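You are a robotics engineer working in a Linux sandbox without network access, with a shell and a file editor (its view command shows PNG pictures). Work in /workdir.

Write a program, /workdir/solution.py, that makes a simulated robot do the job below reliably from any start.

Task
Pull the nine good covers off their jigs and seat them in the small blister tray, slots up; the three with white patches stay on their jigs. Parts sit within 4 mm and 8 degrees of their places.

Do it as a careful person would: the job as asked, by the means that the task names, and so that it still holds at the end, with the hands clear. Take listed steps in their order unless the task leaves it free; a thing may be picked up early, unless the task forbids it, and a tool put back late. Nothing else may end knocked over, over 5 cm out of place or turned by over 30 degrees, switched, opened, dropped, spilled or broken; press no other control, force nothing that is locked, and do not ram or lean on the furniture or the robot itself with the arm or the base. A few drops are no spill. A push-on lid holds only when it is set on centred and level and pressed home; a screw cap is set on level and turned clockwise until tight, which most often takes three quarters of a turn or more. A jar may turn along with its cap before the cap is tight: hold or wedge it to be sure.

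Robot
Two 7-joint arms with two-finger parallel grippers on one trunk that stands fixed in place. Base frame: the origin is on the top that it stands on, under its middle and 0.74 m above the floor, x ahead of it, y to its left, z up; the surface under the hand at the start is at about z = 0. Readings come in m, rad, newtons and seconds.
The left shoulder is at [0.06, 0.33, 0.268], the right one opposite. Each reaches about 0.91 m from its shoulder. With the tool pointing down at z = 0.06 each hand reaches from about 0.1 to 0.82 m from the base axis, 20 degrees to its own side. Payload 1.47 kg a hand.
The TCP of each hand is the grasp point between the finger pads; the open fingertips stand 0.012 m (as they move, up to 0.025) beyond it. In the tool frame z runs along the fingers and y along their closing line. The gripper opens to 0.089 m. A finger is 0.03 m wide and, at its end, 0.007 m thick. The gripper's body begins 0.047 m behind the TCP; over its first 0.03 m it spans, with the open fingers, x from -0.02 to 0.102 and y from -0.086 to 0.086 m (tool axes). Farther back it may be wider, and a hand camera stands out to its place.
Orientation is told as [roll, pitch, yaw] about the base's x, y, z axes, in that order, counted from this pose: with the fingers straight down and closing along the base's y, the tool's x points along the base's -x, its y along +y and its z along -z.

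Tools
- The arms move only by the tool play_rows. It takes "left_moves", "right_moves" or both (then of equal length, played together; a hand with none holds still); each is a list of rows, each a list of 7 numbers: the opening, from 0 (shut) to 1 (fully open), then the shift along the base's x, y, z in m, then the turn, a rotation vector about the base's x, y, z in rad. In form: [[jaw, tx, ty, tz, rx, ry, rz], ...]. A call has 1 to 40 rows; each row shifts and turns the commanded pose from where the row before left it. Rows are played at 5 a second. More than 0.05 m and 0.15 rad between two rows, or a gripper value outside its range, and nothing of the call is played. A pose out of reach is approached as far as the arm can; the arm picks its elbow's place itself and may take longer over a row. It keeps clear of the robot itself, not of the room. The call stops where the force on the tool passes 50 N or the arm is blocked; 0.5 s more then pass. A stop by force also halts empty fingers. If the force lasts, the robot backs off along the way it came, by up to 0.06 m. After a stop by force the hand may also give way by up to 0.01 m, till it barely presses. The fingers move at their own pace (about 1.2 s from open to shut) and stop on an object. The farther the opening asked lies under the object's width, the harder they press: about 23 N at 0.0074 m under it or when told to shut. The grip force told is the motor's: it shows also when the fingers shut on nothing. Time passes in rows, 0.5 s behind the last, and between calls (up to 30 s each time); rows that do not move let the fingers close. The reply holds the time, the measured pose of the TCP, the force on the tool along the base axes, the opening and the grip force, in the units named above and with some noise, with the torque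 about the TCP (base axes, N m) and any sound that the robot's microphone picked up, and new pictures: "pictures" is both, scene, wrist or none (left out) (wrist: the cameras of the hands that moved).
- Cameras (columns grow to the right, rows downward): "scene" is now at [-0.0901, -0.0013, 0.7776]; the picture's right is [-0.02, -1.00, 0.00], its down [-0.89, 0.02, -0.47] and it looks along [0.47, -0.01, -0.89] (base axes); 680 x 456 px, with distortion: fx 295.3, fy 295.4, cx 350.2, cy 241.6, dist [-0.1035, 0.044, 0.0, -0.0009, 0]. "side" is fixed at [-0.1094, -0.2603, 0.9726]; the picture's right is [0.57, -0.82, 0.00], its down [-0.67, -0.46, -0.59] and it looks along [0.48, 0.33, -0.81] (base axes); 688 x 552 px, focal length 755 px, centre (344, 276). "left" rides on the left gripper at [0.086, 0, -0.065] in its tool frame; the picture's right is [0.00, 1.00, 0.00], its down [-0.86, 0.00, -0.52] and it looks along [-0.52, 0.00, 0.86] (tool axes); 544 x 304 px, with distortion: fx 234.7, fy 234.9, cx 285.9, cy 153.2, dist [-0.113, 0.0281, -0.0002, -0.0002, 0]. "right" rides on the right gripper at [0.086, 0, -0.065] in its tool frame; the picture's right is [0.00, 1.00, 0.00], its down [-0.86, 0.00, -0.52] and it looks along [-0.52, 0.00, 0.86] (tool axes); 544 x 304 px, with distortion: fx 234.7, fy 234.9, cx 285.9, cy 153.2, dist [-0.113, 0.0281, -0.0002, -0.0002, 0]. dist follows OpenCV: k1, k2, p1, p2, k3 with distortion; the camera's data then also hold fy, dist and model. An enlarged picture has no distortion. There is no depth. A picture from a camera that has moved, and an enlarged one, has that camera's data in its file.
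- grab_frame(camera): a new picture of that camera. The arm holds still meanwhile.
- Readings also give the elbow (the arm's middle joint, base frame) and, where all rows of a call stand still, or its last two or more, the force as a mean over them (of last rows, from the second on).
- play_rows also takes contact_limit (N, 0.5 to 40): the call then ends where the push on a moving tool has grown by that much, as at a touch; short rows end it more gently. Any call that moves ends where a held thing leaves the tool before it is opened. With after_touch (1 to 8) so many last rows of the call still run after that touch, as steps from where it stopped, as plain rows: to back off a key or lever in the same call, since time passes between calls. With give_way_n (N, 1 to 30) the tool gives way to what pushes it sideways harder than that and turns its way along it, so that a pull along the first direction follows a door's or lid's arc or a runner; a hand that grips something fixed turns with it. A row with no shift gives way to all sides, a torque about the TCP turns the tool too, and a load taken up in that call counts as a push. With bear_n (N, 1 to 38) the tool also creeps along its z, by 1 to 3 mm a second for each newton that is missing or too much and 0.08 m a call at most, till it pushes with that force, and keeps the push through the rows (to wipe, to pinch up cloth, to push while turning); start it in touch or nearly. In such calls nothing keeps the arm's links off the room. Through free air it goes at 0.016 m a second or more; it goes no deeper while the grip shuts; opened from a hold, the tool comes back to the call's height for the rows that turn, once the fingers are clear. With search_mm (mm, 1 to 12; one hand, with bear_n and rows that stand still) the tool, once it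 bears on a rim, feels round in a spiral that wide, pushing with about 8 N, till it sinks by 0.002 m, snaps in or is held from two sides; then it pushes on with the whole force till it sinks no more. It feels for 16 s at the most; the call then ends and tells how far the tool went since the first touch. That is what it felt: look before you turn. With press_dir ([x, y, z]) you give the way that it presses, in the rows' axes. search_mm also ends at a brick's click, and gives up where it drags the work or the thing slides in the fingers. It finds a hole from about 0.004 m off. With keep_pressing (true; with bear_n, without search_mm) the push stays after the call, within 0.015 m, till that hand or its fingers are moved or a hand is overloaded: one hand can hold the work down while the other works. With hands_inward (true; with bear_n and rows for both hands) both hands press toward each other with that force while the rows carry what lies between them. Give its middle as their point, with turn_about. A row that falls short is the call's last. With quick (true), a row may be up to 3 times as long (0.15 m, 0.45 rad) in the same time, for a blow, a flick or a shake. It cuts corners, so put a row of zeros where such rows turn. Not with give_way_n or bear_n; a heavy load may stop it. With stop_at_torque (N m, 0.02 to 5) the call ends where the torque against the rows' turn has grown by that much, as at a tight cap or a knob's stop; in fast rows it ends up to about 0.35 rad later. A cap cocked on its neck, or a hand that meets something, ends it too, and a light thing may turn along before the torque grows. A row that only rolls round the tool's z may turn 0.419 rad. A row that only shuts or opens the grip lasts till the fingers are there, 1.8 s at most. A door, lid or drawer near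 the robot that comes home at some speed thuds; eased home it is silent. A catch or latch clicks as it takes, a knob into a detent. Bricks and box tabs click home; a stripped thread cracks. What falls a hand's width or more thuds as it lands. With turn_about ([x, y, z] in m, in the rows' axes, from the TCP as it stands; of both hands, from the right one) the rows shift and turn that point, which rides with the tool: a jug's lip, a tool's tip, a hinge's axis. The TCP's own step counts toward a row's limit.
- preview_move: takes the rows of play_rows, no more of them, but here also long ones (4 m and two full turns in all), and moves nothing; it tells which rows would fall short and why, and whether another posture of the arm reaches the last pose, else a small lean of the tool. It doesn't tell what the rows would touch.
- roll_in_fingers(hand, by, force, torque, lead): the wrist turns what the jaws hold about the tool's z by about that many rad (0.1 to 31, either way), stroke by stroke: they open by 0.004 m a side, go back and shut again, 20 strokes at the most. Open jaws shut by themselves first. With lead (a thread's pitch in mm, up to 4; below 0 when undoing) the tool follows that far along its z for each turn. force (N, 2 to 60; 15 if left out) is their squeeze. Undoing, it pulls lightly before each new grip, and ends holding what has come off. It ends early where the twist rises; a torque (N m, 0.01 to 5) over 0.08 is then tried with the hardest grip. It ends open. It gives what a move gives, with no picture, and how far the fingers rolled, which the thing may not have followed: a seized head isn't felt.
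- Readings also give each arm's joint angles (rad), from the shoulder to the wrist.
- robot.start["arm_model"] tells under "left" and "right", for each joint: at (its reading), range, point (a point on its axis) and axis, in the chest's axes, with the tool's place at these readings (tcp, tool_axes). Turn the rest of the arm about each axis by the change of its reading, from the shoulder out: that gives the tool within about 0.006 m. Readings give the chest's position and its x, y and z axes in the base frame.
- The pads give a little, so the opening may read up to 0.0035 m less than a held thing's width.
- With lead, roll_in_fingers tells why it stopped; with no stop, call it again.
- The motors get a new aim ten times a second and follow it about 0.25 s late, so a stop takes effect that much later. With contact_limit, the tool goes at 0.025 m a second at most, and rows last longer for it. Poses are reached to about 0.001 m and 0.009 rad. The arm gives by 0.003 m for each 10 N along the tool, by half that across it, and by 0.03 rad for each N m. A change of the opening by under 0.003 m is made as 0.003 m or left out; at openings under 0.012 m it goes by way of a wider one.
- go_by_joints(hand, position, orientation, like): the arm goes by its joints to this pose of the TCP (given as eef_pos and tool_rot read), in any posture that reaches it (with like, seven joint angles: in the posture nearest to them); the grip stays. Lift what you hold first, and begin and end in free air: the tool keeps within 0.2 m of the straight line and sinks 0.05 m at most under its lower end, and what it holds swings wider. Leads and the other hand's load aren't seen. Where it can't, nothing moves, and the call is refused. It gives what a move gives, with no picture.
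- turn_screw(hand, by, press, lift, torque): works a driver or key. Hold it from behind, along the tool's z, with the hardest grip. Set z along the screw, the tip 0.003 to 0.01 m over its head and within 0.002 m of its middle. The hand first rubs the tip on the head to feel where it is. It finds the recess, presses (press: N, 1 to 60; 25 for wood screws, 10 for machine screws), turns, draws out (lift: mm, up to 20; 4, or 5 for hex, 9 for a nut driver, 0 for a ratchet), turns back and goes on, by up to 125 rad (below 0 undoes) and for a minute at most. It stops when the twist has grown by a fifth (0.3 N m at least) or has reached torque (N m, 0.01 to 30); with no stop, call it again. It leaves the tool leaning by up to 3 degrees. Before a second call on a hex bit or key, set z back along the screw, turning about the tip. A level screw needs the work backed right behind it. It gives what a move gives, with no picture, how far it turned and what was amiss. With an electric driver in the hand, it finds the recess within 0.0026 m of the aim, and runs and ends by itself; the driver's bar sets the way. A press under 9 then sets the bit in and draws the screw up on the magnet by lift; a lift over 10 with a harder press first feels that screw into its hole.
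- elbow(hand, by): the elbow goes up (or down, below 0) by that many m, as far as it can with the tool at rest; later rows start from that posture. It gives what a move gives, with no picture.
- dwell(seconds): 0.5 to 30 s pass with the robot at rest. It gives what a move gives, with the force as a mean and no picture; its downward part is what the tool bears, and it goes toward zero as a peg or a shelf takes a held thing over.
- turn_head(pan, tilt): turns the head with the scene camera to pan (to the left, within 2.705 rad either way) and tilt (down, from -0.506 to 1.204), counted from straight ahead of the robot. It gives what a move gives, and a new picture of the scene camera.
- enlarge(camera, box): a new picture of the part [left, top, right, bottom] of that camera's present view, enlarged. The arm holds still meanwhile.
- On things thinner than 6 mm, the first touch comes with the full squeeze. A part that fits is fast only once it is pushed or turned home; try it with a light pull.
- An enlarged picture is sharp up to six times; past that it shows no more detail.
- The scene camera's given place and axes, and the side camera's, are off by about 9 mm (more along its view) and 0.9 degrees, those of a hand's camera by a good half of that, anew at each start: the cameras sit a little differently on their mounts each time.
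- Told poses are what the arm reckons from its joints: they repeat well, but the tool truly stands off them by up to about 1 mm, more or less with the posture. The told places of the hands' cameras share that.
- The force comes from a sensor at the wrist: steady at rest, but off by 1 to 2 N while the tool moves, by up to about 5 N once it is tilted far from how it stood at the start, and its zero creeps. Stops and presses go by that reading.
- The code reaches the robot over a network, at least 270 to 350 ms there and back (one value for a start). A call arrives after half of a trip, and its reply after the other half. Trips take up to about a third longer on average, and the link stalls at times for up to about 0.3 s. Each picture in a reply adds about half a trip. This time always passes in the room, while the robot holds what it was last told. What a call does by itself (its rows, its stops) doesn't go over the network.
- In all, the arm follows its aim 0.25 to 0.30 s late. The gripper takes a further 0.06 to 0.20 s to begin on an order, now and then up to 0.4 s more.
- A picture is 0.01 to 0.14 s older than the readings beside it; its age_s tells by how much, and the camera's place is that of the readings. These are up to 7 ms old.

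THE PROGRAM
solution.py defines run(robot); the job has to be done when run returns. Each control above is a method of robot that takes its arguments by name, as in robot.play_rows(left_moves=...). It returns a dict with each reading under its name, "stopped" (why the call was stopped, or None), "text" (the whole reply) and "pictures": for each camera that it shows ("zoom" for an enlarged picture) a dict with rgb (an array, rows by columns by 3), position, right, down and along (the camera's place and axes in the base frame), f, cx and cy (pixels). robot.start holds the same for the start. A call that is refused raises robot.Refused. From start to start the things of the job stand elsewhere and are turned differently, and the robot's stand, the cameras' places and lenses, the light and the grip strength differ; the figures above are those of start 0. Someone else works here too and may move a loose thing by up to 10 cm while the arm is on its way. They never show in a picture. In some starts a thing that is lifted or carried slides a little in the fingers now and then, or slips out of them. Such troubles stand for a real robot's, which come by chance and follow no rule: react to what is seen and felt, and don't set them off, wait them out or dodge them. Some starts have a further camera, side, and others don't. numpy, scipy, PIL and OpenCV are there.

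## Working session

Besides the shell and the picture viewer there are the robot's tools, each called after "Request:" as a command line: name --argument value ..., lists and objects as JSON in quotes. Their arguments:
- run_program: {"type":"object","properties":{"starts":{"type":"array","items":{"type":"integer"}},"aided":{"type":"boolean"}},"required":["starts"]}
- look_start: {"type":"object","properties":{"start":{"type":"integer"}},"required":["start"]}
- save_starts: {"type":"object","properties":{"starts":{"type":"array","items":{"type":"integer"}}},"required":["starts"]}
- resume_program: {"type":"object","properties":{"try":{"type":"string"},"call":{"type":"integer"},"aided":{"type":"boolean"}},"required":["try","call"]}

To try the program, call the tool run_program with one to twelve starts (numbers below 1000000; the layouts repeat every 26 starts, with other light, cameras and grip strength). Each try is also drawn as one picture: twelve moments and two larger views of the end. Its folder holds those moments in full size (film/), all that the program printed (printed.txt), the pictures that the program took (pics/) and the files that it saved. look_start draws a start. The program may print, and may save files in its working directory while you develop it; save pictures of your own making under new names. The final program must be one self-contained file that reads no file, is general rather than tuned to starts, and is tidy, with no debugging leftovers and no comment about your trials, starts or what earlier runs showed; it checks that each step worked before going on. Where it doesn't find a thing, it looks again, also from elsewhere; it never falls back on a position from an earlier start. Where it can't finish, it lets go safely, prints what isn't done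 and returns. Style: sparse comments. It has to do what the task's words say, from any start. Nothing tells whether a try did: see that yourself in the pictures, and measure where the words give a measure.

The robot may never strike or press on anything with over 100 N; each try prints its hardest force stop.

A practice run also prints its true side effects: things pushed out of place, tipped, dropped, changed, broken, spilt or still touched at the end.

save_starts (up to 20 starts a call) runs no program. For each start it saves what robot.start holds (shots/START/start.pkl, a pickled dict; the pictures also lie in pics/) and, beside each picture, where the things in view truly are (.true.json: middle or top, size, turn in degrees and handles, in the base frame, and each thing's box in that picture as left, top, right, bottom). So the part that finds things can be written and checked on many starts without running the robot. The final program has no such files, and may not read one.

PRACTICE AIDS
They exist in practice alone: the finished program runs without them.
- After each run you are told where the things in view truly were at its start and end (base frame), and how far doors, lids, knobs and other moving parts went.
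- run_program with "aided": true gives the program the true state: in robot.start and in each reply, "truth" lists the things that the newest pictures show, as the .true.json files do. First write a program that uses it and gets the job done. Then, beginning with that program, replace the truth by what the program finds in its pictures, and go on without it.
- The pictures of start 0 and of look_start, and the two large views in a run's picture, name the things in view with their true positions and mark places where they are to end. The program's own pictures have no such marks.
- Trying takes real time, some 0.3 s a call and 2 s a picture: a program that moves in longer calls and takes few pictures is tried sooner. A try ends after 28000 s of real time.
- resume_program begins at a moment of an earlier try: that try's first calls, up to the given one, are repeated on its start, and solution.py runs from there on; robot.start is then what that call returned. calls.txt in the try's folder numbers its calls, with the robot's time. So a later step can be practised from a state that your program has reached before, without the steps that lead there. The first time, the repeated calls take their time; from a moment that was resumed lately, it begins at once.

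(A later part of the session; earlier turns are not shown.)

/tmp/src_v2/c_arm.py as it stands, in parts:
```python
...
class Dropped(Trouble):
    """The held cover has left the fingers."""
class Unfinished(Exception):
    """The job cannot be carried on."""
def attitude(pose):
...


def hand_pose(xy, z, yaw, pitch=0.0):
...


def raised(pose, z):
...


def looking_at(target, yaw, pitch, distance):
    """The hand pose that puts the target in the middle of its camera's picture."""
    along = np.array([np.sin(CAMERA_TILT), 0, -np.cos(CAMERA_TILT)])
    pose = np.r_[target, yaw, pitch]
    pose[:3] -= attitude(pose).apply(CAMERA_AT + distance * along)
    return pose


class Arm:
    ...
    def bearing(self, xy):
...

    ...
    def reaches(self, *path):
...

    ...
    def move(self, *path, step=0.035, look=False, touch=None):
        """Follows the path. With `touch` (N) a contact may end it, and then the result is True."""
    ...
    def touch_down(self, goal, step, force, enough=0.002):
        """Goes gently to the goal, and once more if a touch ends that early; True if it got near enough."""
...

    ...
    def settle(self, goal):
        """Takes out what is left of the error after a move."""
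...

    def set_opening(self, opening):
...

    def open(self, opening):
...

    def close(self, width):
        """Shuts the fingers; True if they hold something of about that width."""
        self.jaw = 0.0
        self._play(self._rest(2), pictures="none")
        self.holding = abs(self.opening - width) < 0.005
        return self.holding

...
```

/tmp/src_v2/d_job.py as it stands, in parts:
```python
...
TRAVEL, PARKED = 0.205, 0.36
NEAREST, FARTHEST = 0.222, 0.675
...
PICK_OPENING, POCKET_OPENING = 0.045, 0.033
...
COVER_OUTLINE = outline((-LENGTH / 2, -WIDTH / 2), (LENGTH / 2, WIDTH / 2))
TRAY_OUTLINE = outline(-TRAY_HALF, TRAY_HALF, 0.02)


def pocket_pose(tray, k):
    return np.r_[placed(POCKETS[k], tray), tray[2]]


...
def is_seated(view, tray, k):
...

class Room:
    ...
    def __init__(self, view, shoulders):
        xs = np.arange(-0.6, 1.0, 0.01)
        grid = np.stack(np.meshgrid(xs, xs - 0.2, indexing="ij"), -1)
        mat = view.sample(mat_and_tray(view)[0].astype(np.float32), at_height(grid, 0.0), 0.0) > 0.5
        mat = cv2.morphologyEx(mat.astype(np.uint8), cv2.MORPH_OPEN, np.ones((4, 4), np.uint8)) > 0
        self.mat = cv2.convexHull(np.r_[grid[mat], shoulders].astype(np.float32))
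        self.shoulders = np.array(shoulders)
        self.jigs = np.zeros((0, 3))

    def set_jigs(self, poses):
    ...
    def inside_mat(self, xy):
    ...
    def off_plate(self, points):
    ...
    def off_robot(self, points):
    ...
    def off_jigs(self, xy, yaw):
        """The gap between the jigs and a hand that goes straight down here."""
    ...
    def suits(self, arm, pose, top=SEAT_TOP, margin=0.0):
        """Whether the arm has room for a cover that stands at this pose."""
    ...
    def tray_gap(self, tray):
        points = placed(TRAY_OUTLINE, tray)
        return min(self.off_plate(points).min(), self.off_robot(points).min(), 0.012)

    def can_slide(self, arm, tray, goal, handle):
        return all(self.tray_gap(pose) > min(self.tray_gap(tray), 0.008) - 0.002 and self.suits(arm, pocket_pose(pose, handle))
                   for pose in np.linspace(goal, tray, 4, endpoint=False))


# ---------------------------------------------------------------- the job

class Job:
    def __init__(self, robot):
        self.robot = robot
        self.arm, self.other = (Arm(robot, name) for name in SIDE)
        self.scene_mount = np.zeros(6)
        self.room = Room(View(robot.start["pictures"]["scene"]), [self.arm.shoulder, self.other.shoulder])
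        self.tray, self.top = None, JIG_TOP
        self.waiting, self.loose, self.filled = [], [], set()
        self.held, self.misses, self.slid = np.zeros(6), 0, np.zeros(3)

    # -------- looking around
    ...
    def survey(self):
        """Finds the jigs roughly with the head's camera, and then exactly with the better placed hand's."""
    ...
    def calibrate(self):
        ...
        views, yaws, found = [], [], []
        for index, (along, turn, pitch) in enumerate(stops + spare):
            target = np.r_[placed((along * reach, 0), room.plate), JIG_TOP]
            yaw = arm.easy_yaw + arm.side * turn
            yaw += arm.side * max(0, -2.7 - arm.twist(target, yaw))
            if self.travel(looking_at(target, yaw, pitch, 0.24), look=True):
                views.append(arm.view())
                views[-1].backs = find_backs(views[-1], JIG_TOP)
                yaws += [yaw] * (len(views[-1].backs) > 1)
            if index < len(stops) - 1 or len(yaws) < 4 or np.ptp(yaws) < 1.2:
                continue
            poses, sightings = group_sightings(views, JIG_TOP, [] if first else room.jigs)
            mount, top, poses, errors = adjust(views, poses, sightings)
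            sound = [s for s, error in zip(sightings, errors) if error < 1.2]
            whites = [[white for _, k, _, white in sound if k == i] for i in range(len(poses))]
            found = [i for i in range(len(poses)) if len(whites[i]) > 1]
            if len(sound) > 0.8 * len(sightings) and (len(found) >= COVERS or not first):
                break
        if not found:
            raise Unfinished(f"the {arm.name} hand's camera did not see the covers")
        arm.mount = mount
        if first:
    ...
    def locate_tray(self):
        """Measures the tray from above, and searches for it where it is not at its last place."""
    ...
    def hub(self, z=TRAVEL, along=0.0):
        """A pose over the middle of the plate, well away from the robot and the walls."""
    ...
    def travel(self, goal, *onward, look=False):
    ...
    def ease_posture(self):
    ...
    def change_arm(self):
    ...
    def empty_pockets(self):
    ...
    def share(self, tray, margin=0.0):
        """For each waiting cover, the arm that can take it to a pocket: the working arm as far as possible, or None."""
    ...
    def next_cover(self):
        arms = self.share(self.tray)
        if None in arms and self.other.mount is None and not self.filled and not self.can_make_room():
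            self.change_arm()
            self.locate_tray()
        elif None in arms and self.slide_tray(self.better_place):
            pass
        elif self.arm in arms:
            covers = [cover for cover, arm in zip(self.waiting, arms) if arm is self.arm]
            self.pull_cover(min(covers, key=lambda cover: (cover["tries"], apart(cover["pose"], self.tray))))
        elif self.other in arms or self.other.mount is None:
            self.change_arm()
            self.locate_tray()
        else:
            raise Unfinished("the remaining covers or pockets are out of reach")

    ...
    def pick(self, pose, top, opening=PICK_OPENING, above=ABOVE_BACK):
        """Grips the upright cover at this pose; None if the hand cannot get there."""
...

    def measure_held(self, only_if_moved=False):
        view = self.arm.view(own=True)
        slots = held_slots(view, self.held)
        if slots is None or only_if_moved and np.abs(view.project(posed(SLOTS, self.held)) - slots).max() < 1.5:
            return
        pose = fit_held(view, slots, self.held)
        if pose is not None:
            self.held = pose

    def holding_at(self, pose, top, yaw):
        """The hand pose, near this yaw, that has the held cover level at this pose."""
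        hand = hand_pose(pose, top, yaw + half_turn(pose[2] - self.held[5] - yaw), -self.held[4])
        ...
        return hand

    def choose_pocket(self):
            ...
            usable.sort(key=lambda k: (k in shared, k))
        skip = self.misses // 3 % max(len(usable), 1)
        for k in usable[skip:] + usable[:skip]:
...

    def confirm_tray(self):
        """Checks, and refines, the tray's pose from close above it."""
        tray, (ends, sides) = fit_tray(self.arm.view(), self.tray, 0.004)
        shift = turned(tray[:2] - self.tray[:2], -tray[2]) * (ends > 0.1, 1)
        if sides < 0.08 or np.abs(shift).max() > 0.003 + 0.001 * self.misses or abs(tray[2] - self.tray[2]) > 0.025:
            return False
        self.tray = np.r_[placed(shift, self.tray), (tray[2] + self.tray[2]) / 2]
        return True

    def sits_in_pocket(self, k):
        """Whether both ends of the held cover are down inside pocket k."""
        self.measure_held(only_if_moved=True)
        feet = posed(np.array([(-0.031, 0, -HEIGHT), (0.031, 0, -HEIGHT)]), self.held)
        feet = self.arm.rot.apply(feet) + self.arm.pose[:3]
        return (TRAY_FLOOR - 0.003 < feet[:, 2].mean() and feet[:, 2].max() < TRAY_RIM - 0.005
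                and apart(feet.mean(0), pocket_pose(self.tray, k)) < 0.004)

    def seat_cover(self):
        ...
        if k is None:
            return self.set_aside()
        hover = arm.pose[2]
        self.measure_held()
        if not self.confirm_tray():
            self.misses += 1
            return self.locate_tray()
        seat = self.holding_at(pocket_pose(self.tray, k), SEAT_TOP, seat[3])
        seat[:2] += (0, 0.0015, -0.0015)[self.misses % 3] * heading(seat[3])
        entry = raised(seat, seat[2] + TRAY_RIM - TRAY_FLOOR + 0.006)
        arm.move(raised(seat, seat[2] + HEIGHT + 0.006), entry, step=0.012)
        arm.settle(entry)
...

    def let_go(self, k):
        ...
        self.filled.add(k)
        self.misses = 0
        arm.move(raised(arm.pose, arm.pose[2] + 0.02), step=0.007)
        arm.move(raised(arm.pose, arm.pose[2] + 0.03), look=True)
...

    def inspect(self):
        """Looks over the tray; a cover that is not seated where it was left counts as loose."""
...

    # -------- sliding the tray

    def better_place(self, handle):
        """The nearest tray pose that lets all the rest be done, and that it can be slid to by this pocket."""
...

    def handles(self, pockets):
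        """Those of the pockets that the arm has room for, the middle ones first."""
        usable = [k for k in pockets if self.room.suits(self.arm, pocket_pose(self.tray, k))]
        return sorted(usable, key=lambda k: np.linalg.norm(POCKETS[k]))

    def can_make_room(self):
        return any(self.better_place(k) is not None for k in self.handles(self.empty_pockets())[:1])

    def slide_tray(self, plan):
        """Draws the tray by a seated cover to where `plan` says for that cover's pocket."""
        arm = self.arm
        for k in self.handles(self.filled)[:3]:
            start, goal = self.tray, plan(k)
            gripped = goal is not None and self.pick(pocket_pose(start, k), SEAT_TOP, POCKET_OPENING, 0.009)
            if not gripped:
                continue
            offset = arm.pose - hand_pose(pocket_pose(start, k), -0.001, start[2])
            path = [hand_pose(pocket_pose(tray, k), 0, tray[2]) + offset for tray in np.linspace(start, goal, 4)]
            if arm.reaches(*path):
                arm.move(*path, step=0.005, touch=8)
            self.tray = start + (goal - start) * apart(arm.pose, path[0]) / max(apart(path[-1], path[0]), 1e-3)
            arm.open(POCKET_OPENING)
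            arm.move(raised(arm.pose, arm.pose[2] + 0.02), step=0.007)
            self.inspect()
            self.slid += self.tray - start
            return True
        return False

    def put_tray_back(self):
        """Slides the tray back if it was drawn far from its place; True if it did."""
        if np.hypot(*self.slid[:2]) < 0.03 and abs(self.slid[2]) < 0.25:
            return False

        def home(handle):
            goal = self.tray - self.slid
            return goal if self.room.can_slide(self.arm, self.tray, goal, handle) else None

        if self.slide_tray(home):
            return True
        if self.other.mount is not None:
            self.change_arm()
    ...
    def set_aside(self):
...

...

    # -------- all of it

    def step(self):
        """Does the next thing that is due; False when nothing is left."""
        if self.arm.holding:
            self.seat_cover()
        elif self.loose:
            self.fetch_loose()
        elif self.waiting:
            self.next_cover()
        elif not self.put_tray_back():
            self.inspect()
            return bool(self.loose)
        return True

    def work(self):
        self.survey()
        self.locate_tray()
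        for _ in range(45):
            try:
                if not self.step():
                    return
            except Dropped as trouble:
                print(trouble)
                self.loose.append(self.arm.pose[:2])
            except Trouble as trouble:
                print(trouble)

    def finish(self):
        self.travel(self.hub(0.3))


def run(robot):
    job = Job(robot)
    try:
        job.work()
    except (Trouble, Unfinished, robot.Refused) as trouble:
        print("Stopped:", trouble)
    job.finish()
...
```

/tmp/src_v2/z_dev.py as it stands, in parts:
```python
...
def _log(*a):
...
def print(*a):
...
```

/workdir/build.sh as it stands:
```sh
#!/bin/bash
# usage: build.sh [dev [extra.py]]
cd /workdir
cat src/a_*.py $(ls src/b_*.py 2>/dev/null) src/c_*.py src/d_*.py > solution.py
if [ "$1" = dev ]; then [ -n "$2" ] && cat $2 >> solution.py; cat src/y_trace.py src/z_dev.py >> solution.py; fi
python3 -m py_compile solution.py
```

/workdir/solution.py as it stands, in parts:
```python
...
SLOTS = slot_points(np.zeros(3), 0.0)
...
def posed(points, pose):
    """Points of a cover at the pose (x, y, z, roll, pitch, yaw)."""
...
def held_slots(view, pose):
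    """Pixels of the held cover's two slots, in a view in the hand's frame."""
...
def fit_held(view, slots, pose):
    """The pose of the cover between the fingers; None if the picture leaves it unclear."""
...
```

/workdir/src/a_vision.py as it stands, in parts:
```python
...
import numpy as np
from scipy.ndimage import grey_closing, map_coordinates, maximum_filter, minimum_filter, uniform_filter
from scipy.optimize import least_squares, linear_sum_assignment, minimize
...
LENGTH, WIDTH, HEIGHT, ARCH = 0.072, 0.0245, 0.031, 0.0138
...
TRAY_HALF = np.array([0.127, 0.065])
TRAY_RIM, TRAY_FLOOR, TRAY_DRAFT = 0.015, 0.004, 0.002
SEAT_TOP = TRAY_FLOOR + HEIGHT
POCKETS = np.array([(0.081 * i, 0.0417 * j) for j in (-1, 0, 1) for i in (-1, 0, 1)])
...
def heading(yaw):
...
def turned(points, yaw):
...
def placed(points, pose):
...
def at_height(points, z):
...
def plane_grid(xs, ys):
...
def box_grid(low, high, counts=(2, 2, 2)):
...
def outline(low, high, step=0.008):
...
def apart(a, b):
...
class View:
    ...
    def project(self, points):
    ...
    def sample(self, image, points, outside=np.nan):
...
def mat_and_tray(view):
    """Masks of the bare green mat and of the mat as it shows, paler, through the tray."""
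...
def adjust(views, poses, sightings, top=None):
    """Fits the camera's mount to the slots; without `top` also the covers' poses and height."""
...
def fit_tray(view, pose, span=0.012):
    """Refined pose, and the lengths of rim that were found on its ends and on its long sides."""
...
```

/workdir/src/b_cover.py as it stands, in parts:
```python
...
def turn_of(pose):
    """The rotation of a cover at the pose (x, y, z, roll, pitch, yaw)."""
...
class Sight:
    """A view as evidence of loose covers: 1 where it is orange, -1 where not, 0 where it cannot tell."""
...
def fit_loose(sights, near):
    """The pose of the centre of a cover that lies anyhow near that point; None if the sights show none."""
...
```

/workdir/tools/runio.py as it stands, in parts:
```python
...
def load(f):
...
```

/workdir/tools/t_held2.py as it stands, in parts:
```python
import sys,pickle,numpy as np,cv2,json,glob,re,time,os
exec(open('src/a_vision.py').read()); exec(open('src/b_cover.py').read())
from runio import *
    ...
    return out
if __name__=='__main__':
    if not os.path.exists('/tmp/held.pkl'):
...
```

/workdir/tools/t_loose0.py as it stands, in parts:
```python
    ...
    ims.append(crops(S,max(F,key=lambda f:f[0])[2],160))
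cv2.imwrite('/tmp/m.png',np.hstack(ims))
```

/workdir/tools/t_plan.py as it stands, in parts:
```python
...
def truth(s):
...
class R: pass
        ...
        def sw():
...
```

```bash
cd /workdir && python3 - <<'EOF'
s=open('src/a_vision.py').read()
s=s.replace("from scipy.ndimage import grey_closing, map_coordinates, maximum_filter, minimum_filter, uniform_filter",
"from scipy.ndimage import (binary_closing, binary_opening, distance_transform_edt, grey_closing, map_coordinates,\n                           maximum_filter, minimum_filter, uniform_filter)")
open('src/a_vision.py','w').write(s)

s=open('src/c_arm.py').read()
s=s.replace('''def looking_at(''','''def carried(points, pose):
    return attitude(pose).apply(points) + pose[:3]


def backed_off(pose):
    return np.r_[carried((0, 0, 0.06), pose), pose[3:]]


def looking_at(''')
s=s.replace('''    def close(self, width):''','''    def close(self, width, slack=0.005):''').replace("abs(self.opening - width) < 0.005","abs(self.opening - width) < slack and self.opening > 0.018")
open('src/c_arm.py','w').write(s)

s=open('src/d_job.py').read()
def sub(a,b,cnt=1):
    global s
    assert s.count(a)>=1,a
    s=s.replace(a,b) if cnt==0 else s.replace(a,b,cnt)
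def cut(a,b,new):
    global s
    i=s.index(a); j=s.index(b,i); s=s[:i]+new+s[j:]

sub('''TRAY_OUTLINE = outline(-TRAY_HALF, TRAY_HALF, 0.02)
''','''TRAY_OUTLINE = outline(-TRAY_HALF, TRAY_HALF, 0.02)
CELL = 0.01
TABLE = plane_grid(np.arange(-0.6, 1.0, CELL), np.arange(-0.8, 0.8, CELL))
PITCHES = np.linspace(-0.45, 0.9, 10)
''')
sub('''        xs = np.arange(-0.6, 1.0, 0.01)
        grid = np.stack(np.meshgrid(xs, xs - 0.2, indexing="ij"), -1)
        mat = view.sample(mat_and_tray(view)[0].astype(np.float32), at_height(grid, 0.0), 0.0) > 0.5
        mat = cv2.morphologyEx(mat.astype(np.uint8), cv2.MORPH_OPEN, np.ones((4, 4), np.uint8)) > 0
        self.mat = cv2.convexHull(np.r_[grid[mat], shoulders].astype(np.float32))
        self.shoulders = np.array(shoulders)
        self.jigs = np.zeros((0, 3))
''','''        self.bare = np.zeros(TABLE.shape[:2], bool)
        self.note_mat(view)
        self.mat = cv2.convexHull(np.r_[TABLE[self.bare], shoulders].astype(np.float32))
        self.shoulders = np.array(shoulders)
        self.jigs = np.zeros((0, 3))

    def note_mat(self, view):
        mat = view.sample(mat_and_tray(view)[0].astype(np.float32), at_height(TABLE, 0.0), 0.0) > 0.5
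        self.bare |= binary_opening(mat, np.ones((4, 4)))
''')
sub('''

# ---------------------------------------------------------------- the job
''','''

def hand_body(width, opening):
    """Points on a hand that opens so far to grip something of that width."""
    half, links, tip = opening / 2, 0.055 + 0.37 * opening, 0.025 - 0.013 * (width / Arm.FULL_OPENING) ** 2
    boxes = [(-0.030, 0.030, 0, 0.053, 0.047, 0.100), (-0.039, 0.039, 0, 0.055, 0.100, 0.170),
             (0.030, 0.061, 0, 0.018, 0.074, 0.112), (-0.102, -0.077, 0, 0.020, 0.047, 0.070),
             (-0.113, -0.035, 0, 0.020, 0.070, 0.115), (-0.045, 0.045, 0, 0.045, 0.170, 0.200),
             (-0.090, 0.090, 0, 0.090, 0.200, 0.280), (-0.016, 0.016, 0.030, links, 0.030, 0.075),
             (-0.015, 0.015, half, half + 0.016, 0.010, 0.030), (-0.015, 0.015, half, half + 0.008, -tip, 0.010)]
    points = np.concatenate([box_grid(box[::2], box[1::2], (5, 4, 4)) for box in boxes])
    return np.r_[points, points * (1, -1, 1)]


def tilt_at(back, pitch):
    """How far a held cover leans, its back pointing this way in the hand's frame, at that pitch of the hand."""
    return np.arccos(np.clip(back[2] * np.cos(pitch) - back[0] * np.sin(pitch), -1, 1))


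class Space:
    """The room in three dimensions: boxes round the known things, on the part of the table seen to be clear."""

    def __init__(self, room, top, tray, covers):
        self.solid = [(jig, 0.038, 0.015, top - HEIGHT - 0.004, top + 0.002) for jig in room.jigs]
        self.solid += [(jig, 0.011, 0.011, 0.0, top - HEIGHT) for jig in room.jigs]
        self.solid += [(cover, 0.038, 0.014, 0.0, SEAT_TOP + 0.001) for cover in covers]
        self.flat = [(room.plate, *room.plate_half, 0.0, 0.018), (tray, *(TRAY_HALF + TRAY_DRAFT), 0.0, TRAY_RIM)]
        taken = (self.gaps(at_height(TABLE, 0.01)) < 0.009) | (room.off_robot(TABLE) < 0.02)
        self.clear = binary_closing(room.bare | taken, np.ones((9, 9)))
        self.leeway = distance_transform_edt(self.clear & ~taken) * CELL

    def corners(self):
        boxes = [(pose, box_grid((-x, -y, low), (x, y, high))) for pose, x, y, low, high in self.solid]
        return [np.c_[placed(box[:, :2], pose), box[:, 2]] for pose, box in boxes]

    def gaps(self, points):
        gaps = z = points[..., 2]
        for pose, x, y, low, high in self.solid + self.flat:
            beside = np.abs(turned(points[..., :2] - pose[:2], -pose[2])) - (x, y)
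            gaps = np.minimum(gaps, np.maximum.reduce([beside[..., 0], beside[..., 1], low - z, z - high]))
        return gaps

    def is_clear(self, points):
        cells = np.moveaxis((points[..., :2] - TABLE[0, 0]) / CELL, -1, 0)
        return map_coordinates(self.clear, cells, order=0)

    def admits(self, hand, body):
        """Whether the hand can come straight down, and then along its fingers, to this pose."""
        out = backed_off(hand)
        for pose in [*np.linspace(hand, out, 3, endpoint=False), *np.linspace(out, raised(out, TRAVEL), 6)]:
            points = carried(body, pose)
            if self.gaps(points).min() < 0.002 or not self.is_clear(points[points[:, 2] < 0.3]).all():
                return False
        return True

    def grips(self, arm, cover):
        """Hand poses and widths to grip a cover that lies anyhow; first those that can stand it up best."""
        axes, options = turn_of(cover).as_matrix().T, []
        shifts = np.array(list(itertools.product(np.arange(-0.024, 0.025, 0.006), [0], np.arange(0, 0.025, 0.003))))
        for closing in axes[np.abs(axes[:, 2]) < 0.75]:
            yaws = arm.yaws((*cover[:2], np.arctan2(closing[0], -closing[1])))
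            for yaw, pitch in itertools.product(yaws, PITCHES):
                plan = turned(posed(SHELL, cover)[:, :2], -yaw)
                span, width = np.ptp(plan, axis=0)
                body = hand_body(width, min(width + 0.017, Arm.FULL_OPENING))
                x, _, z = Rot.from_euler("y", -pitch).apply(shifts).T
                off_pad = np.hypot(x / (0.004 + span / 3), np.maximum(z, 0) / (0.016 if width > 0.05 else 0.02))
                for k in np.argsort(off_pad)[:np.sum(off_pad < 1)]:
                    hand = hand_pose(cover[:2] + shifts[k, 0] * heading(yaw), cover[2] + shifts[k, 2], yaw, pitch)
                    if carried(body, hand)[:, 2].min() > 0.002 and self.admits(hand, body):
                        tilt = tilt_at(attitude(hand).inv().apply(axes[2]), PITCHES).min()
                        options.append((tilt + 0.2 * off_pad[k] + 0.1 * abs(pitch), hand, width))
                        break
        return [option[1:] for option in sorted(options, key=lambda option: option[0])]

    def spots(self, arm):
        """Places on the bare mat to put a cover down, the roomiest and handiest first."""
        spots, leeway = TABLE[::4, ::4].reshape(-1, 2), self.leeway[::4, ::4].ravel()
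        awkward = np.maximum(np.abs(np.linalg.norm(spots - arm.shoulder, axis=1) - 0.42) - 0.1, 0)
        cost = awkward + 0.1 * np.linalg.norm(spots - arm.pose[:2], axis=1) - np.minimum(leeway, 0.12)
        return [spots[k] for k in np.argsort(cost) if leeway[k] > 0.05]


# ---------------------------------------------------------------- the job
''')
sub('''        self.waiting, self.loose, self.filled = [], [], set()
        self.held, self.misses, self.slid = np.zeros(6), 0, np.zeros(3)
''','''        self.waiting, self.loose, self.stuck, self.filled = [], [], [], set()
        self.held, self.slid = np.zeros(6), np.zeros(3)
        self.misses = self.fumbles = self.rounds = 0
''')
sub('''                yaws += [yaw] * (len(views[-1].backs) > 1)''','''                yaws += [yaw] * (len(views[-1].backs) > first)''')
sub('''            mount, top, poses, errors = adjust(views, poses, sightings)
''','''            if not first:
                poses, sightings = room.jigs, [s for s in sightings if s[1] < len(room.jigs)]
            mount, top, poses, errors = adjust(views, poses, sightings, None if first else self.top)
''')
cut('    def measure_held','    def holding_at','''    def measure_held(self):
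        """Measures the cover anew if it has shifted between the fingers."""
        view = self.arm.view(own=True)
        slots = held_slots(view, self.held)
        if slots is not None and np.abs(view.project(posed(SLOTS, self.held)) - slots).max() > 1.5:
            pose = fit_held(view, slots, self.held[4])
            self.held = self.held if pose is None else pose

''')
sub("self.measure_held(only_if_moved=True)","self.measure_held()")
sub("            return self.set_aside()","            return self.put_down()")
cut('    def confirm_tray','    def sits_in_pocket','''    def confirm_tray(self):
        """Checks, and refines, the tray's pose from close above it; None if too little of its rim shows."""
        tray, found = fit_tray(self.arm.view(), self.tray, 0.004)
        if found[1] < 0.035:
            return None
        below = turned(self.arm.pose[:2] - self.tray[:2], -self.tray[2])
        shift = turned(placed(below, tray) - self.arm.pose[:2], -tray[2]) * (found[0] > 0.1, 1)
        turn = (tray[2] - self.tray[2]) * (found[1] > 0.08)
        if np.abs(shift).max() > 0.003 + 0.001 * self.misses or abs(turn) > 0.025 + 0.005 * self.misses:
            return False
        yaw = self.tray[2] + turn / 2
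        self.tray = np.r_[self.arm.pose[:2] + turned(shift - below, yaw), yaw]
        return True

''')
sub('''        if not self.confirm_tray():
            self.misses += 1
            return self.locate_tray()
''','''        confirmed = self.confirm_tray()
        if not confirmed and (confirmed is False or not self.misses):
            self.misses += 1
            return self.locate_tray()
''')
sub('''        seat[:2] += (0, 0.0015, -0.0015)[self.misses % 3] * heading(seat[3])
''','''        seat[:2] += (0, 0, 0.0015, -0.0015)[self.misses % 4] * heading(seat[3])
''')
sub("skip = self.misses // 3 %","skip = self.misses // 4 %")
cut('''        arm.move(raised(seat, seat[2] + HEIGHT + 0.006), entry''','''            self.misses += 1
            arm.move(raised(arm.pose, hover)''','''        arm.move(raised(seat, seat[2] + HEIGHT + 0.006))
        if arm.touch_down(entry, 0.005, 4):
            arm.settle(entry)
            arm.touch_down(raised(seat, seat[2] - 0.004), 0.0015, 3, enough=0.008)
        if not self.sits_in_pocket(k):
''')
sub('''        self.misses = 0
        arm.move(raised(arm.pose, arm.pose[2] + 0.02), step=0.007)''','''        self.misses = 0
        arm.move(raised(arm.pose, arm.pose[2] + 0.02), step=0.007)''')
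cut('    def inspect','    # -------- sliding','''    def check_pocket(self, k):
        """Looks closely whether a cover is seated in pocket k."""
        pocket = pocket_pose(self.tray, k)
        for height, yaw in itertools.product((0.09, TRAVEL), self.arm.yaws(pocket)):
            clear = height == TRAVEL or self.room.suits(self.arm, pocket) and self.room.off_jigs(pocket[:2], yaw) > 0.005
            if clear and self.travel(hand_pose(pocket, height, yaw), look=True) and is_seated(self.arm.view(), self.tray, k):
                return True
        return False

    def inspect(self):
        """Looks over the tray; a cover that is not seated where it was left counts as loose."""
        view = self.locate_tray()
        for k in sorted(self.filled):
            if not is_seated(view, self.tray, k) and not self.check_pocket(k):
                self.filled.remove(k)
                self.loose.append(pocket_pose(self.tray, k)[:2])

''')
sub('''        elif None in arms and self.slide_tray(self.better_place):''','''        elif None in arms and self.slide_tray(self.better_places()):''')
sub("not self.can_make_room()","not self.find_slide(self.better_places(), self.empty_pockets())")
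cut('    def better_place','    # -------- all of it','''    def handles(self, pockets):
        """Those of the pockets that the arm has room for, the middle ones first."""
        usable = [k for k in pockets if self.room.suits(self.arm, pocket_pose(self.tray, k))]
        return sorted(usable, key=lambda k: np.linalg.norm(POCKETS[k]))

    def better_places(self):
        """Tray poses that let all the rest be done, the nearest first."""
        steps, least = np.arange(-0.14, 0.141, 0.01), min(self.room.tray_gap(self.tray), 0.008) - 0.002
        moves = np.array(list(itertools.product(steps, steps, np.radians([0, -12, 12, -24, 24]))))
        goals = self.tray + moves[np.argsort(np.hypot(moves[:, 0], moves[:, 1]) + 0.25 * np.abs(moves[:, 2]))]
        return (goal for goal in goals if self.room.tray_gap(goal) > least and None not in self.share(goal, 0.008))

    def find_slide(self, goals, pockets):
        """The first of the goals that the tray can be drawn to, and the pocket to draw it by."""
        handles = self.handles(pockets)
        slides = ((goal, k) for goal in (goals if handles else ()) for k in handles)
        return next((slide for slide in slides if self.room.can_slide(self.arm, self.tray, *slide)), None)

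    def slide_tray(self, goals):
        """Draws the tray by a seated cover to one of the goals; False if there is no way to try that."""
        arm, start, slide = self.arm, self.tray, self.find_slide(goals, self.filled)
        if slide is None:
            return False
        goal, k = slide
        if self.pick(pocket_pose(start, k), SEAT_TOP, POCKET_OPENING, 0.009):
            offset = arm.pose - hand_pose(pocket_pose(start, k), -0.001, start[2])
            path = [hand_pose(pocket_pose(tray, k), 0, tray[2]) + offset for tray in np.linspace(start, goal, 4)]
            if not arm.reaches(*path) or arm.move(*path, step=0.005, touch=8):
                arm.unreached.append(path[-1])
            self.tray = start + (goal - start) * apart(arm.pose, path[0]) / max(apart(path[-1], path[0]), 1e-3)
            arm.open(POCKET_OPENING)
            arm.move(raised(arm.pose, arm.pose[2] + 0.02), step=0.007)
            self.slid += self.tray - start
        self.inspect()
        return True

    def put_tray_back(self):
        """Slides the tray toward its place if it was drawn far from there; True if it tried."""
        if np.hypot(*self.slid[:2]) < 0.03 and abs(self.slid[2]) < 0.25:
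            return False
        for arm in (self.arm, self.other):
            if arm is not self.arm and arm.mount is not None:
                self.change_arm()
                self.locate_tray()
            if self.slide_tray([self.tray - share * self.slid for share in (1.0, 0.9, 0.8, 0.65, 0.5)]):
                return True
        return False

    # -------- loose covers

    def space(self):
        standing = [cover["pose"] for cover in self.waiting if cover["top"] < 0.1]
        return Space(self.room, self.top, self.tray, standing + [pocket_pose(self.tray, k) for k in self.filled])

    def look_around(self, xy):
        """Pictures of this place from all the sides that the hand can get to."""
        arm, known, sights = self.arm, self.space().corners(), []
        arm.set_opening(arm.FULL_OPENING)
        for yaw in sorted(arm.yaws((*xy, self.room.plate[2]), np.pi / 3)):
            poses = [hand_pose(xy - back * heading(yaw), TRAVEL, yaw) for back in (0.12, 0.05)]
            if any(self.room.inside_mat(pose) > 0.11 and self.travel(pose, look=True) for pose in poses):
                sights.append(Sight(arm.view(), known))
                self.room.note_mat(sights[-1].view)
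        return sights

    def orange_spot(self, sights, passed):
        """The place with most orange that no known thing accounts for; None if there is hardly any."""
        grid = at_height(plane_grid(np.arange(-0.3, 0.8, 0.003), np.arange(-0.7, 0.7, 0.003)), 0.02)
        orange = sum((sight.view.sample(np.maximum(sight.orange, 0), grid, 0.0) for sight in sights), 0 * grid[..., 0])
        area = uniform_filter(orange, 17) * 0.05 ** 2 * self.space().is_clear(grid)
        for xy in passed:
            area[np.linalg.norm(grid[..., :2] - xy, axis=-1) < 0.045] = 0
        return grid[np.unravel_index(area.argmax(), area.shape)] if area.max() > 2e-4 else None

    def find_loose(self, hint):
        """Searches there and then round the jigs and the tray; gives the pose of a cover's centre, or None."""
        passed = list(self.stuck)
        around = placed(self.room.plate_half * [(1, 1), (-1, 1), (-1, -1), (1, -1)], self.room.plate)
        for xy in [hint, *sorted([self.tray[:2], self.room.plate[:2], *around], key=lambda xy: apart(xy, hint))]:
            sights = self.look_around(xy)
            for _ in range(2):
                near = self.orange_spot(sights, passed)
                if near is None:
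                    break
                cover = fit_loose(sights + (self.look_around(near[:2]) if apart(near, xy) > 0.05 else []), near)
                if cover is not None:
                    return cover
                passed.append(near[:2])
        return None

    def reach_in(self, hand):
        """Goes gently down, and then along the fingers, to this pose; None if the arm cannot reach it."""
        arm, out = self.arm, backed_off(hand)
        if not self.travel(raised(out, TRAVEL), out, hand):
            return None
        return arm.touch_down(out, 0.005, 5) and arm.touch_down(hand, 0.004, 3, enough=0.004)

    def back_out(self, hand):
        if self.arm.pose[2] < backed_off(hand)[2]:
            self.arm.move(backed_off(hand), step=0.008)
        self.arm.move(raised(self.arm.pose, TRAVEL), step=0.02)

    def grip_loose(self, cover):
        """Picks up a cover that lies anyhow; None if the hand has no way to get at it."""
        arm = self.arm
        grips = self.space().grips(arm, cover)
        for hand, width in grips[self.misses:] + grips[:self.misses]:
            arm.set_opening(width + 0.017)
            there = self.reach_in(hand)
            if there is None:
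                continue
            if there and not arm.close(width, 0.012):
                arm.open(width + 0.017)
            inverse = attitude(arm.pose).inv()
            back = posed((0, 0, HEIGHT / 2), cover) - arm.pose[:3]
            self.held = np.r_[inverse.apply(back), (inverse * turn_of(cover)).as_euler("xyz")]
            self.misses = 0 if arm.holding else self.misses + 1
            self.back_out(hand)
            return arm.holding
        return None

    def put_down(self):
        """Sets the held cover on the bare mat, as nearly upright as the hand can turn it."""
        arm, space, back = self.arm, self.space(), turn_of(self.held).apply((0, 0, 1))
        opening = min(arm.opening + 0.02, arm.FULL_OPENING)
        body, cover = hand_body(arm.opening, opening), posed(ENDS, self.held)
        spots = [xy for xy in space.spots(arm) if self.room.suits(arm, (*xy, 0), margin=0.02)][:8]
        for pitch, xy in itertools.product(sorted(PITCHES, key=lambda pitch: tilt_at(back, pitch)), spots):
            for yaw in arm.yaws((*xy, arm.bearing(xy)), np.pi / 4):
                hand = hand_pose(xy, 0, yaw, pitch)
                hand[2] = max(-carried(cover, hand)[:, 2].min(), 0.003 - carried(body, hand)[:, 2].min())
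                again = hand_pose(xy, 0.03, yaw, PITCHES[0 if pitch > 0 else -1] * (tilt_at(back, pitch) > 0.3))
                there = self.reach_in(hand) if space.admits(hand, body) and space.admits(again, body) else None
                if there or there is False and arm.pose[2] < hand[2] + 0.012:
                    arm.open(opening)
                    self.loose.append(xy)
                    return self.back_out(hand)
                if there is False:
                    self.back_out(hand)
        raise Unfinished("there is no place to put the cover down")

    def fetch_loose(self):
        """One step toward having a loose cover stand on the mat, where it can be picked like the others."""
        self.ease_posture()
        self.inspect()
        self.fumbles += 1
        cover = self.find_loose(self.loose[-1])
        hint = self.loose.pop()
        if cover is None or self.fumbles > 9:
            self.stuck.append(hint if cover is None else cover[:2])
            self.fumbles = 0
            return
        (x, y, _), _, (_, _, upright) = turn_of(cover).as_matrix().T
        pose = np.r_[cover[:2], np.arctan2(y, x)]
        pockets = [k for k in self.empty_pockets() if apart(pose, pocket_pose(self.tray, k)) < 0.008]
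        if upright > 0.85 and pockets and self.check_pocket(pockets[0]):
            self.filled.add(pockets[0])
        elif upright > 0.85 and self.room.suits(self.arm, pose) and self.stands_on_mat(pose):
            self.waiting.append(dict(pose=pose, top=HEIGHT, tries=0))
        else:
            self.loose.append(pose[:2])
            gripped = self.grip_loose(cover)
            if gripped is not False:
                self.loose.pop()
                self.put_down() if gripped else self.stuck.append(pose[:2])

    def stands_on_mat(self, pose):
        return self.space().gaps(at_height(placed(1.3 * COVER_OUTLINE, pose), 0.01)).min() > 0.008

''')
cut('    def step(self)','\n\ndef run','''    def step(self):
        """Does the next thing that is due; False when nothing is left."""
        if self.arm.holding:
            self.seat_cover()
        elif self.loose:
            self.fetch_loose()
        elif self.waiting:
            self.next_cover()
        elif self.stuck and self.rounds < 2:
            self.loose, self.stuck, self.rounds = self.stuck, [], self.rounds + 1
            if self.rounds == 2 and apart(self.loose[-1], self.other.shoulder) < FARTHEST:
                self.change_arm()
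        elif not self.put_tray_back():
            self.inspect()
            return bool(self.loose)
        return True

    def work(self):
        self.survey()
        self.locate_tray()
        for _ in range(70):
            try:
                if not self.step():
                    return
            except Dropped as trouble:
                print(trouble)
                self.loose.append(self.arm.pose[:2])
            except Trouble as trouble:
                print(trouble)

    def finish(self):
        if self.arm.holding:
            self.put_down()
        if len(self.room.jigs):
            self.travel(self.hub(0.3))
''')
open('src/d_job.py','w').write(s)
EOF
cat > src/y_trace.py <<'EOF'

_TRACE_F = ["fit_tray", "search_tray", "fit_held", "is_seated", "shows_cover", "fit_loose"]
_TRACE_J = ["pick", "choose_pocket", "slide_tray", "seat_cover", "sits_in_pocket", "calibrate", "inspect", "confirm_tray", "change_arm", "find_slide",
            "orange_spot", "find_loose", "reach_in", "grip_loose", "put_down", "fetch_loose", "check_pocket"]
EOF
./build.sh && python3 -m pyflakes solution.py 2>/dev/null; wc -l solution.py; sed -n 1,60p tools/t_plan.py
```

```text
1376 solution.py
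import sys,pickle,json,glob,time
exec(open('solution.py').read())
np.set_printoptions(precision=3,suppress=True,linewidth=200)
def truth(s):
    T={}
    for f in glob.glob(f'shots/{s}/**/*.true.json',recursive=True):
        j=json.load(open(f)); j=j if isinstance(j,list) else j.get('things',j)
        for t in j: T[(t['name'],tuple(t['centre']))]=t
    return list(T.values())
class R: pass
for s in range(26):
    r=R(); r.start=pickle.load(open(f'shots/{s}/start.pkl','rb')); T=truth(s)
    j=Job(r); room=j.room
    room.set_jigs([[*t['centre'][:2],np.radians(t['yaw'])] for t in T if 'cover' in t['name']])
    j.waiting=[dict(pose=np.r_[t['centre'][:2],np.radians(t['yaw'])],top=JIG_TOP,tries=0) for t in T if 'good cover' in t['name']]
    tr=[t for t in T if 'tray' in t['name']][0]; j.tray=np.r_[tr['centre'][:2],np.radians(tr['yaw'])]
    def strain(arm):
        own = np.linalg.norm(room.jigs[:, :2] - arm.shoulder, axis=1)
        other = np.linalg.norm(room.jigs[:, :2] - arm.shoulder * (1, -1), axis=1)
        return own.max() + np.sum(other < 0.2)
    j.arm,j.other=sorted((j.arm,j.other),key=strain); j.arm.mount=0
    out=[j.arm.name[0].upper()]
    for _ in range(20):
        if not j.waiting: break
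        arms=j.share(j.tray)
        def sw():
            j.arm,j.other=j.other,j.arm; j.arm.mount=0; out.append(j.arm.name[0].upper())
        def slide():
            for k in sorted([k for k in j.filled if room.suits(j.arm,pocket_pose(j.tray,k))],key=lambda k:np.linalg.norm(POCKETS[k]))[:3]:
                t=time.time(); g=j.better_place(k)
                if g is not None: out.append('slide%d%s(%.1fs)'%(k,g-j.tray,time.time()-t)); j.tray=g; return True
            if j.filled: out.append('noslide')
        if None in arms and j.other.mount is None and not j.filled and not j.can_make_room(): sw()
        elif None in arms and slide(): pass
        elif j.arm in arms:
            c=min([c for c,a in zip(j.waiting,arms) if a is j.arm],key=lambda c:apart(c['pose'],j.tray))
            j.waiting=[w for w in j.waiting if w is not c]
            poses={k: pocket_pose(j.tray,k) for k in j.empty_pockets()}
            usable = j.handles(poses)
            shared = [k for k in poses if j.other.mount is not None and room.suits(j.other, poses[k])]
            if j.filled or len({*usable, *shared}) == len(poses): usable.sort(key=lambda k: (k in shared, k))
            j.filled.add(usable[0]); out.append(str(usable[0]))
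        elif j.other in arms or j.other.mount is None: sw()
        else: out.append('STUCK'); break
    print(s,len(room.jigs),' '.join(out), np.round([a.pose[3] for a in (j.arm,j.other)],2))
```

```bash
cd /workdir && python3 - <<'EOF'
s=open('tools/t_plan.py').read()
a=s.index("        def slide():"); b=s.index("        elif None in arms and slide()")
s=s[:a]+'''        def slide():
            t=time.time(); r=j.find_slide(j.better_places(),j.filled)
            if r: out.append('slide%d%s(%.1fs)'%(r[1],r[0]-j.tray,time.time()-t)); j.slid+=r[0]-j.tray; j.tray=r[0]; return True
            if j.filled: out.append('noslide')
        if None in arms and j.other.mount is None and not j.filled and not j.find_slide(j.better_places(), j.empty_pockets()): sw()
'''+s[b:]
s=s.replace("    print(s,len(room.jigs),' '.join(out), np.round([a.pose[3] for a in (j.arm,j.other)],2))",'''    for _ in range(3):
        if np.hypot(*j.slid[:2]) < 0.03 and abs(j.slid[2]) < 0.25: break
        r=j.find_slide([j.tray - share * j.slid for share in (1.0, 0.9, 0.8, 0.65, 0.5)],j.filled)
        if not r: out.append('NOBACK'); break
        j.slid+=r[0]-j.tray; j.tray=r[0]; out.append('back%d%s'%(r[1],j.slid))
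    sp=j.space(); spots=[xy for xy in sp.spots(j.arm) if room.suits(j.arm,(*xy,0),margin=.02)]
    if len(out)>10 or len(spots)<20: print(s,' '.join(out),len(spots))''')
open('tools/t_plan.py','w').write(s)
EOF
time python3 tools/t_plan.py
cat > /tmp/x_drop.py <<'EOF'

_rng = np.random.default_rng(7)
_DROPS = {"n": 0, "dropped_for": -1}
_choose = Job.choose_pocket
def _choose_drop(self):
    arm = self.arm
    n = len(self.filled)
    if n % 2 == 0 and _DROPS["dropped_for"] < n:
        _DROPS["dropped_for"] = n
        rng = np.random.default_rng(int(abs(self.tray[0]) * 1e3) + n)
        for _ in range(50):
            xy = self.tray[:2] + (arm.pose[:2] - self.tray[:2]) * rng.uniform(0, 0.8) + rng.normal(0, 0.03, 2)
            if self.room.off_plate(xy) > 0.0 and self.room.suits(arm, (*xy, 0), 0.2): break
        self.travel(hand_pose(xy, TRAVEL, arm.pose[3] + rng.normal(0, 0.3), rng.normal(0, 0.15)))
        _log("HARNESS drop at", xy)
        arm.open(0.04); arm.close(WIDTH)
        raise Dropped("harness drop")
    return _choose(self)
Job.choose_pocket = _choose_drop
_FITS = []
_fit_loose = fit_loose
def fit_loose(sights, near):
    r = _fit_loose(sights, near)
    _FITS.append(dict(at=[s.view.told_at for s in sights], near=near, fit=r, line=len(_LOG), mount=_JOB[0].arm.mount,
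                      state=dict(jigs=_JOB[0].room.jigs, top=_JOB[0].top, tray=_JOB[0].tray.copy(), filled=set(_JOB[0].filled), bare=_JOB[0].room.bare.copy(), arm=_JOB[0].arm.name)))
    _pickle.dump(_FITS, open("fits.pkl", "wb"))
    return r
_JOB = []
_init = Job.__init__
def _init2(self, robot):
    _init(self, robot); _JOB.append(self)
Job.__init__ = _init2
EOF
./build.sh dev /tmp/x_drop.py
```

```text
0 L 4 slide4[ 0.   -0.02  0.  ](0.0s) 0 1 2 3 5 6 7 8 54
1 L 4 slide4[ 0.   -0.03  0.  ](0.0s) 0 1 2 3 5 6 7 8 57
2 L 4 slide4[-0.03  0.    0.  ](0.0s) 0 1 2 3 5 6 7 8 45
3 L 4 slide4[-0.03 -0.06  0.  ](0.0s) 0 1 2 3 5 6 7 8 back4[-0.01  -0.021  0.   ] 61
6 R 4 slide4[-0.02  0.08  0.  ](0.0s) 0 1 2 3 5 6 7 8 back4[-0.01  0.04  0.  ] NOBACK 74
7 L 4 slide4[ 0.   -0.01  0.  ](0.0s) 0 1 2 3 5 6 7 8 56
8 L 4 slide4[-0.02  0.    0.  ](0.0s) 0 1 2 3 5 6 7 8 41
9 L 4 slide4[-0.02  0.    0.  ](0.0s) 0 1 2 3 5 6 7 8 45
10 L 4 slide4[-0.03 -0.06  0.  ](0.0s) 0 1 2 3 5 6 7 8 back4[-0.015 -0.03   0.   ] NOBACK 49
11 R 4 slide4[-0.03  0.05  0.  ](0.0s) 0 1 2 3 5 6 7 8 back4[0. 0. 0.] 91
12 L 4 slide4[-0.04 -0.02  0.  ](0.0s) 0 1 2 3 5 6 7 8 back4[0. 0. 0.] 51
15 L 4 slide4[-0.04  0.    0.  ](0.0s) 0 1 2 3 5 6 7 8 back4[-0.014  0.     0.   ] 47
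18 R 4 slide4[-0.03  0.02  0.  ](0.0s) 0 1 2 3 5 6 7 8 back4[0. 0. 0.] 30
19 R 4 slide4[0.  0.1 0. ](0.1s) 0 1 2 3 5 6 7 8 back4[0. 0. 0.] 51
20 L 4 slide4[-0.01 -0.03  0.  ](0.0s) 0 1 2 3 5 6 7 8 NOBACK 65
21 L 7 slide7[-0.01  -0.09   0.209](0.1s) 0 1 2 3 4 5 6 8 back7[0. 0. 0.] 69
22 L 4 slide4[-0.01 -0.02  0.  ](0.0s) 0 1 2 3 5 6 7 8 46
23 R 4 slide4[-0.06  0.12  0.  ](0.1s) 0 1 2 3 5 6 7 8 back4[-0.021  0.042  0.   ] NOBACK 76
25 R 4 slide4[ 0.01  -0.01  -0.419](0.1s) 0 1 2 3 5 6 7 8 back4[0. 0. 0.] 27
real	0m3.157s
user	0m3.184s
sys	0m0.116s
```

```bash
cd /workdir && python3 - <<'EOF'
s=open('src/d_job.py').read()
a=s.index('    def can_slide'); b=s.index('\n\n\ndef hand_body')
s=s[:a]+'''    def can_slide(self, arm, tray, goal, handle):
        least = min(self.tray_gap(tray), self.tray_gap(goal)) - 0.002
        return all(self.tray_gap(pose) > least and self.suits(arm, pocket_pose(pose, handle))
                   for pose in np.linspace(goal, tray, 4, endpoint=False))'''+s[b:]
s=s.replace("self.off_robot(points).min(), 0.012)","self.off_robot(points).min(), 0.008)").replace("min(self.room.tray_gap(self.tray), 0.008) - 0.002","self.room.tray_gap(self.tray) - 0.002")
open('src/d_job.py','w').write(s)
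s=open('tools/t_plan.py').read()
s=s.replace("if not r: out.append('NOBACK'); break","if not r: h=j.tray-j.slid; out.append('NOBACK %s gap %.3f %s'%(h,room.tray_gap(h),[k for k in range(9) if room.suits(j.arm,pocket_pose(h,k))])); break")
open('tools/t_plan.py','w').write(s)
EOF
./build.sh; python3 tools/t_plan.py | grep -i back;  ./build.sh dev /tmp/x_drop.py
```

```text
3 L 4 slide4[-0.03 -0.06  0.  ](0.0s) 0 1 2 3 5 6 7 8 back4[0. 0. 0.] 64
6 R 4 slide4[-0.02  0.08  0.  ](0.1s) 0 1 2 3 5 6 7 8 back4[0. 0. 0.] 78
10 L 4 slide4[-0.03 -0.06  0.  ](0.0s) 0 1 2 3 5 6 7 8 back4[0. 0. 0.] 51
11 R 4 slide4[-0.03  0.05  0.  ](0.0s) 0 1 2 3 5 6 7 8 back4[0. 0. 0.] 91
12 L 4 slide4[-0.04 -0.02  0.  ](0.0s) 0 1 2 3 5 6 7 8 back4[0. 0. 0.] 51
15 L 4 slide4[-0.04  0.    0.  ](0.0s) 0 1 2 3 5 6 7 8 back4[0. 0. 0.] 49
18 R 4 slide4[-0.03  0.02  0.  ](0.0s) 0 1 2 3 5 6 7 8 back4[0. 0. 0.] 30
19 R 4 slide4[0.  0.1 0. ](0.1s) 0 1 2 3 5 6 7 8 back4[0. 0. 0.] 51
20 L 4 slide4[-0.01 -0.03  0.  ](0.0s) 0 1 2 3 5 6 7 8 back4[0. 0. 0.] 68
21 L 7 slide7[-0.01  -0.09   0.209](0.1s) 0 1 2 3 4 5 6 8 back7[0. 0. 0.] 69
23 R 4 slide4[-0.06  0.12  0.  ](0.1s) 0 1 2 3 5 6 7 8 back4[0. 0. 0.] 79
25 R 4 slide4[ 0.01  -0.01  -0.419](0.1s) 0 1 2 3 5 6 7 8 back4[0. 0. 0.] 27
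```

```bash
cd /workdir && cat > tools/t_grips.py <<'EOF'
import sys,pickle,json,glob,time
exec(open('tools/t_plan.py').read().split('for s in range')[0].replace("open('solution.py').read()","''.join(open('src/'+f).read() for f in ('a_vision.py','b_cover.py','c_arm.py','d_job.py'))"))
def job(s):
    r=R(); r.start=pickle.load(open(f'shots/{s}/start.pkl','rb')); T=truth(s)
    j=Job(r); room=j.room
    room.set_jigs([[*t['centre'][:2],np.radians(t['yaw'])] for t in T if 'cover' in t['name']])
    tr=[t for t in T if 'tray' in t['name']][0]; j.tray=np.r_[tr['centre'][:2],np.radians(tr['yaw'])]
    return j
if __name__=='__main__':
  for s,cov in ((6,[.289,-.021,.015,np.radians(136),0,np.pi/2]),(11,[.288,.013,.0123,-np.pi/2,0,np.pi/2]),(11,[.24,-.25,.0123,-np.pi/2,0,1.])):
    j=job(s); j.arm=j.other; j.filled={4}
    sp=j.space(); t=time.time(); G=sp.grips(j.arm,np.array(cov)); print(s,len(G),time.time()-t,j.room.plate,j.room.plate_half)
    for h,w in G[:5]: print('  ',h,w)
  im=np.dstack([sp.clear*120,j.room.bare*120,np.clip(sp.leeway*2000,0,255)]).astype(np.uint8)[::-1,::-1]
  cv2.imwrite('/tmp/m.png',cv2.resize(im,None,fx=3,fy=3,interpolation=0))
EOF
python3 tools/t_grips.py
```

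```text
6 0 0.6134638786315918 [ 0.374 -0.138  1.595] [0.273 0.079]
11 0 0.22979021072387695 [ 0.374 -0.088  1.595] [0.273 0.079]
11 19 0.2853837013244629 [ 0.374 -0.088  1.595] [0.273 0.079]
   [ 0.24  -0.25   0.024 -0.571 -0.45 ] 0.07200000000000005
   [ 0.24  -0.25   0.024 -3.712  0.9  ] 0.07200000000000004
   [ 0.24  -0.25   0.024 -0.571 -0.3  ] 0.07200000000000005
   [ 0.24  -0.25   0.024 -3.712  0.75 ] 0.07200000000000004
   [ 0.24  -0.25   0.021 -0.571 -0.15 ] 0.07200000000000005
```

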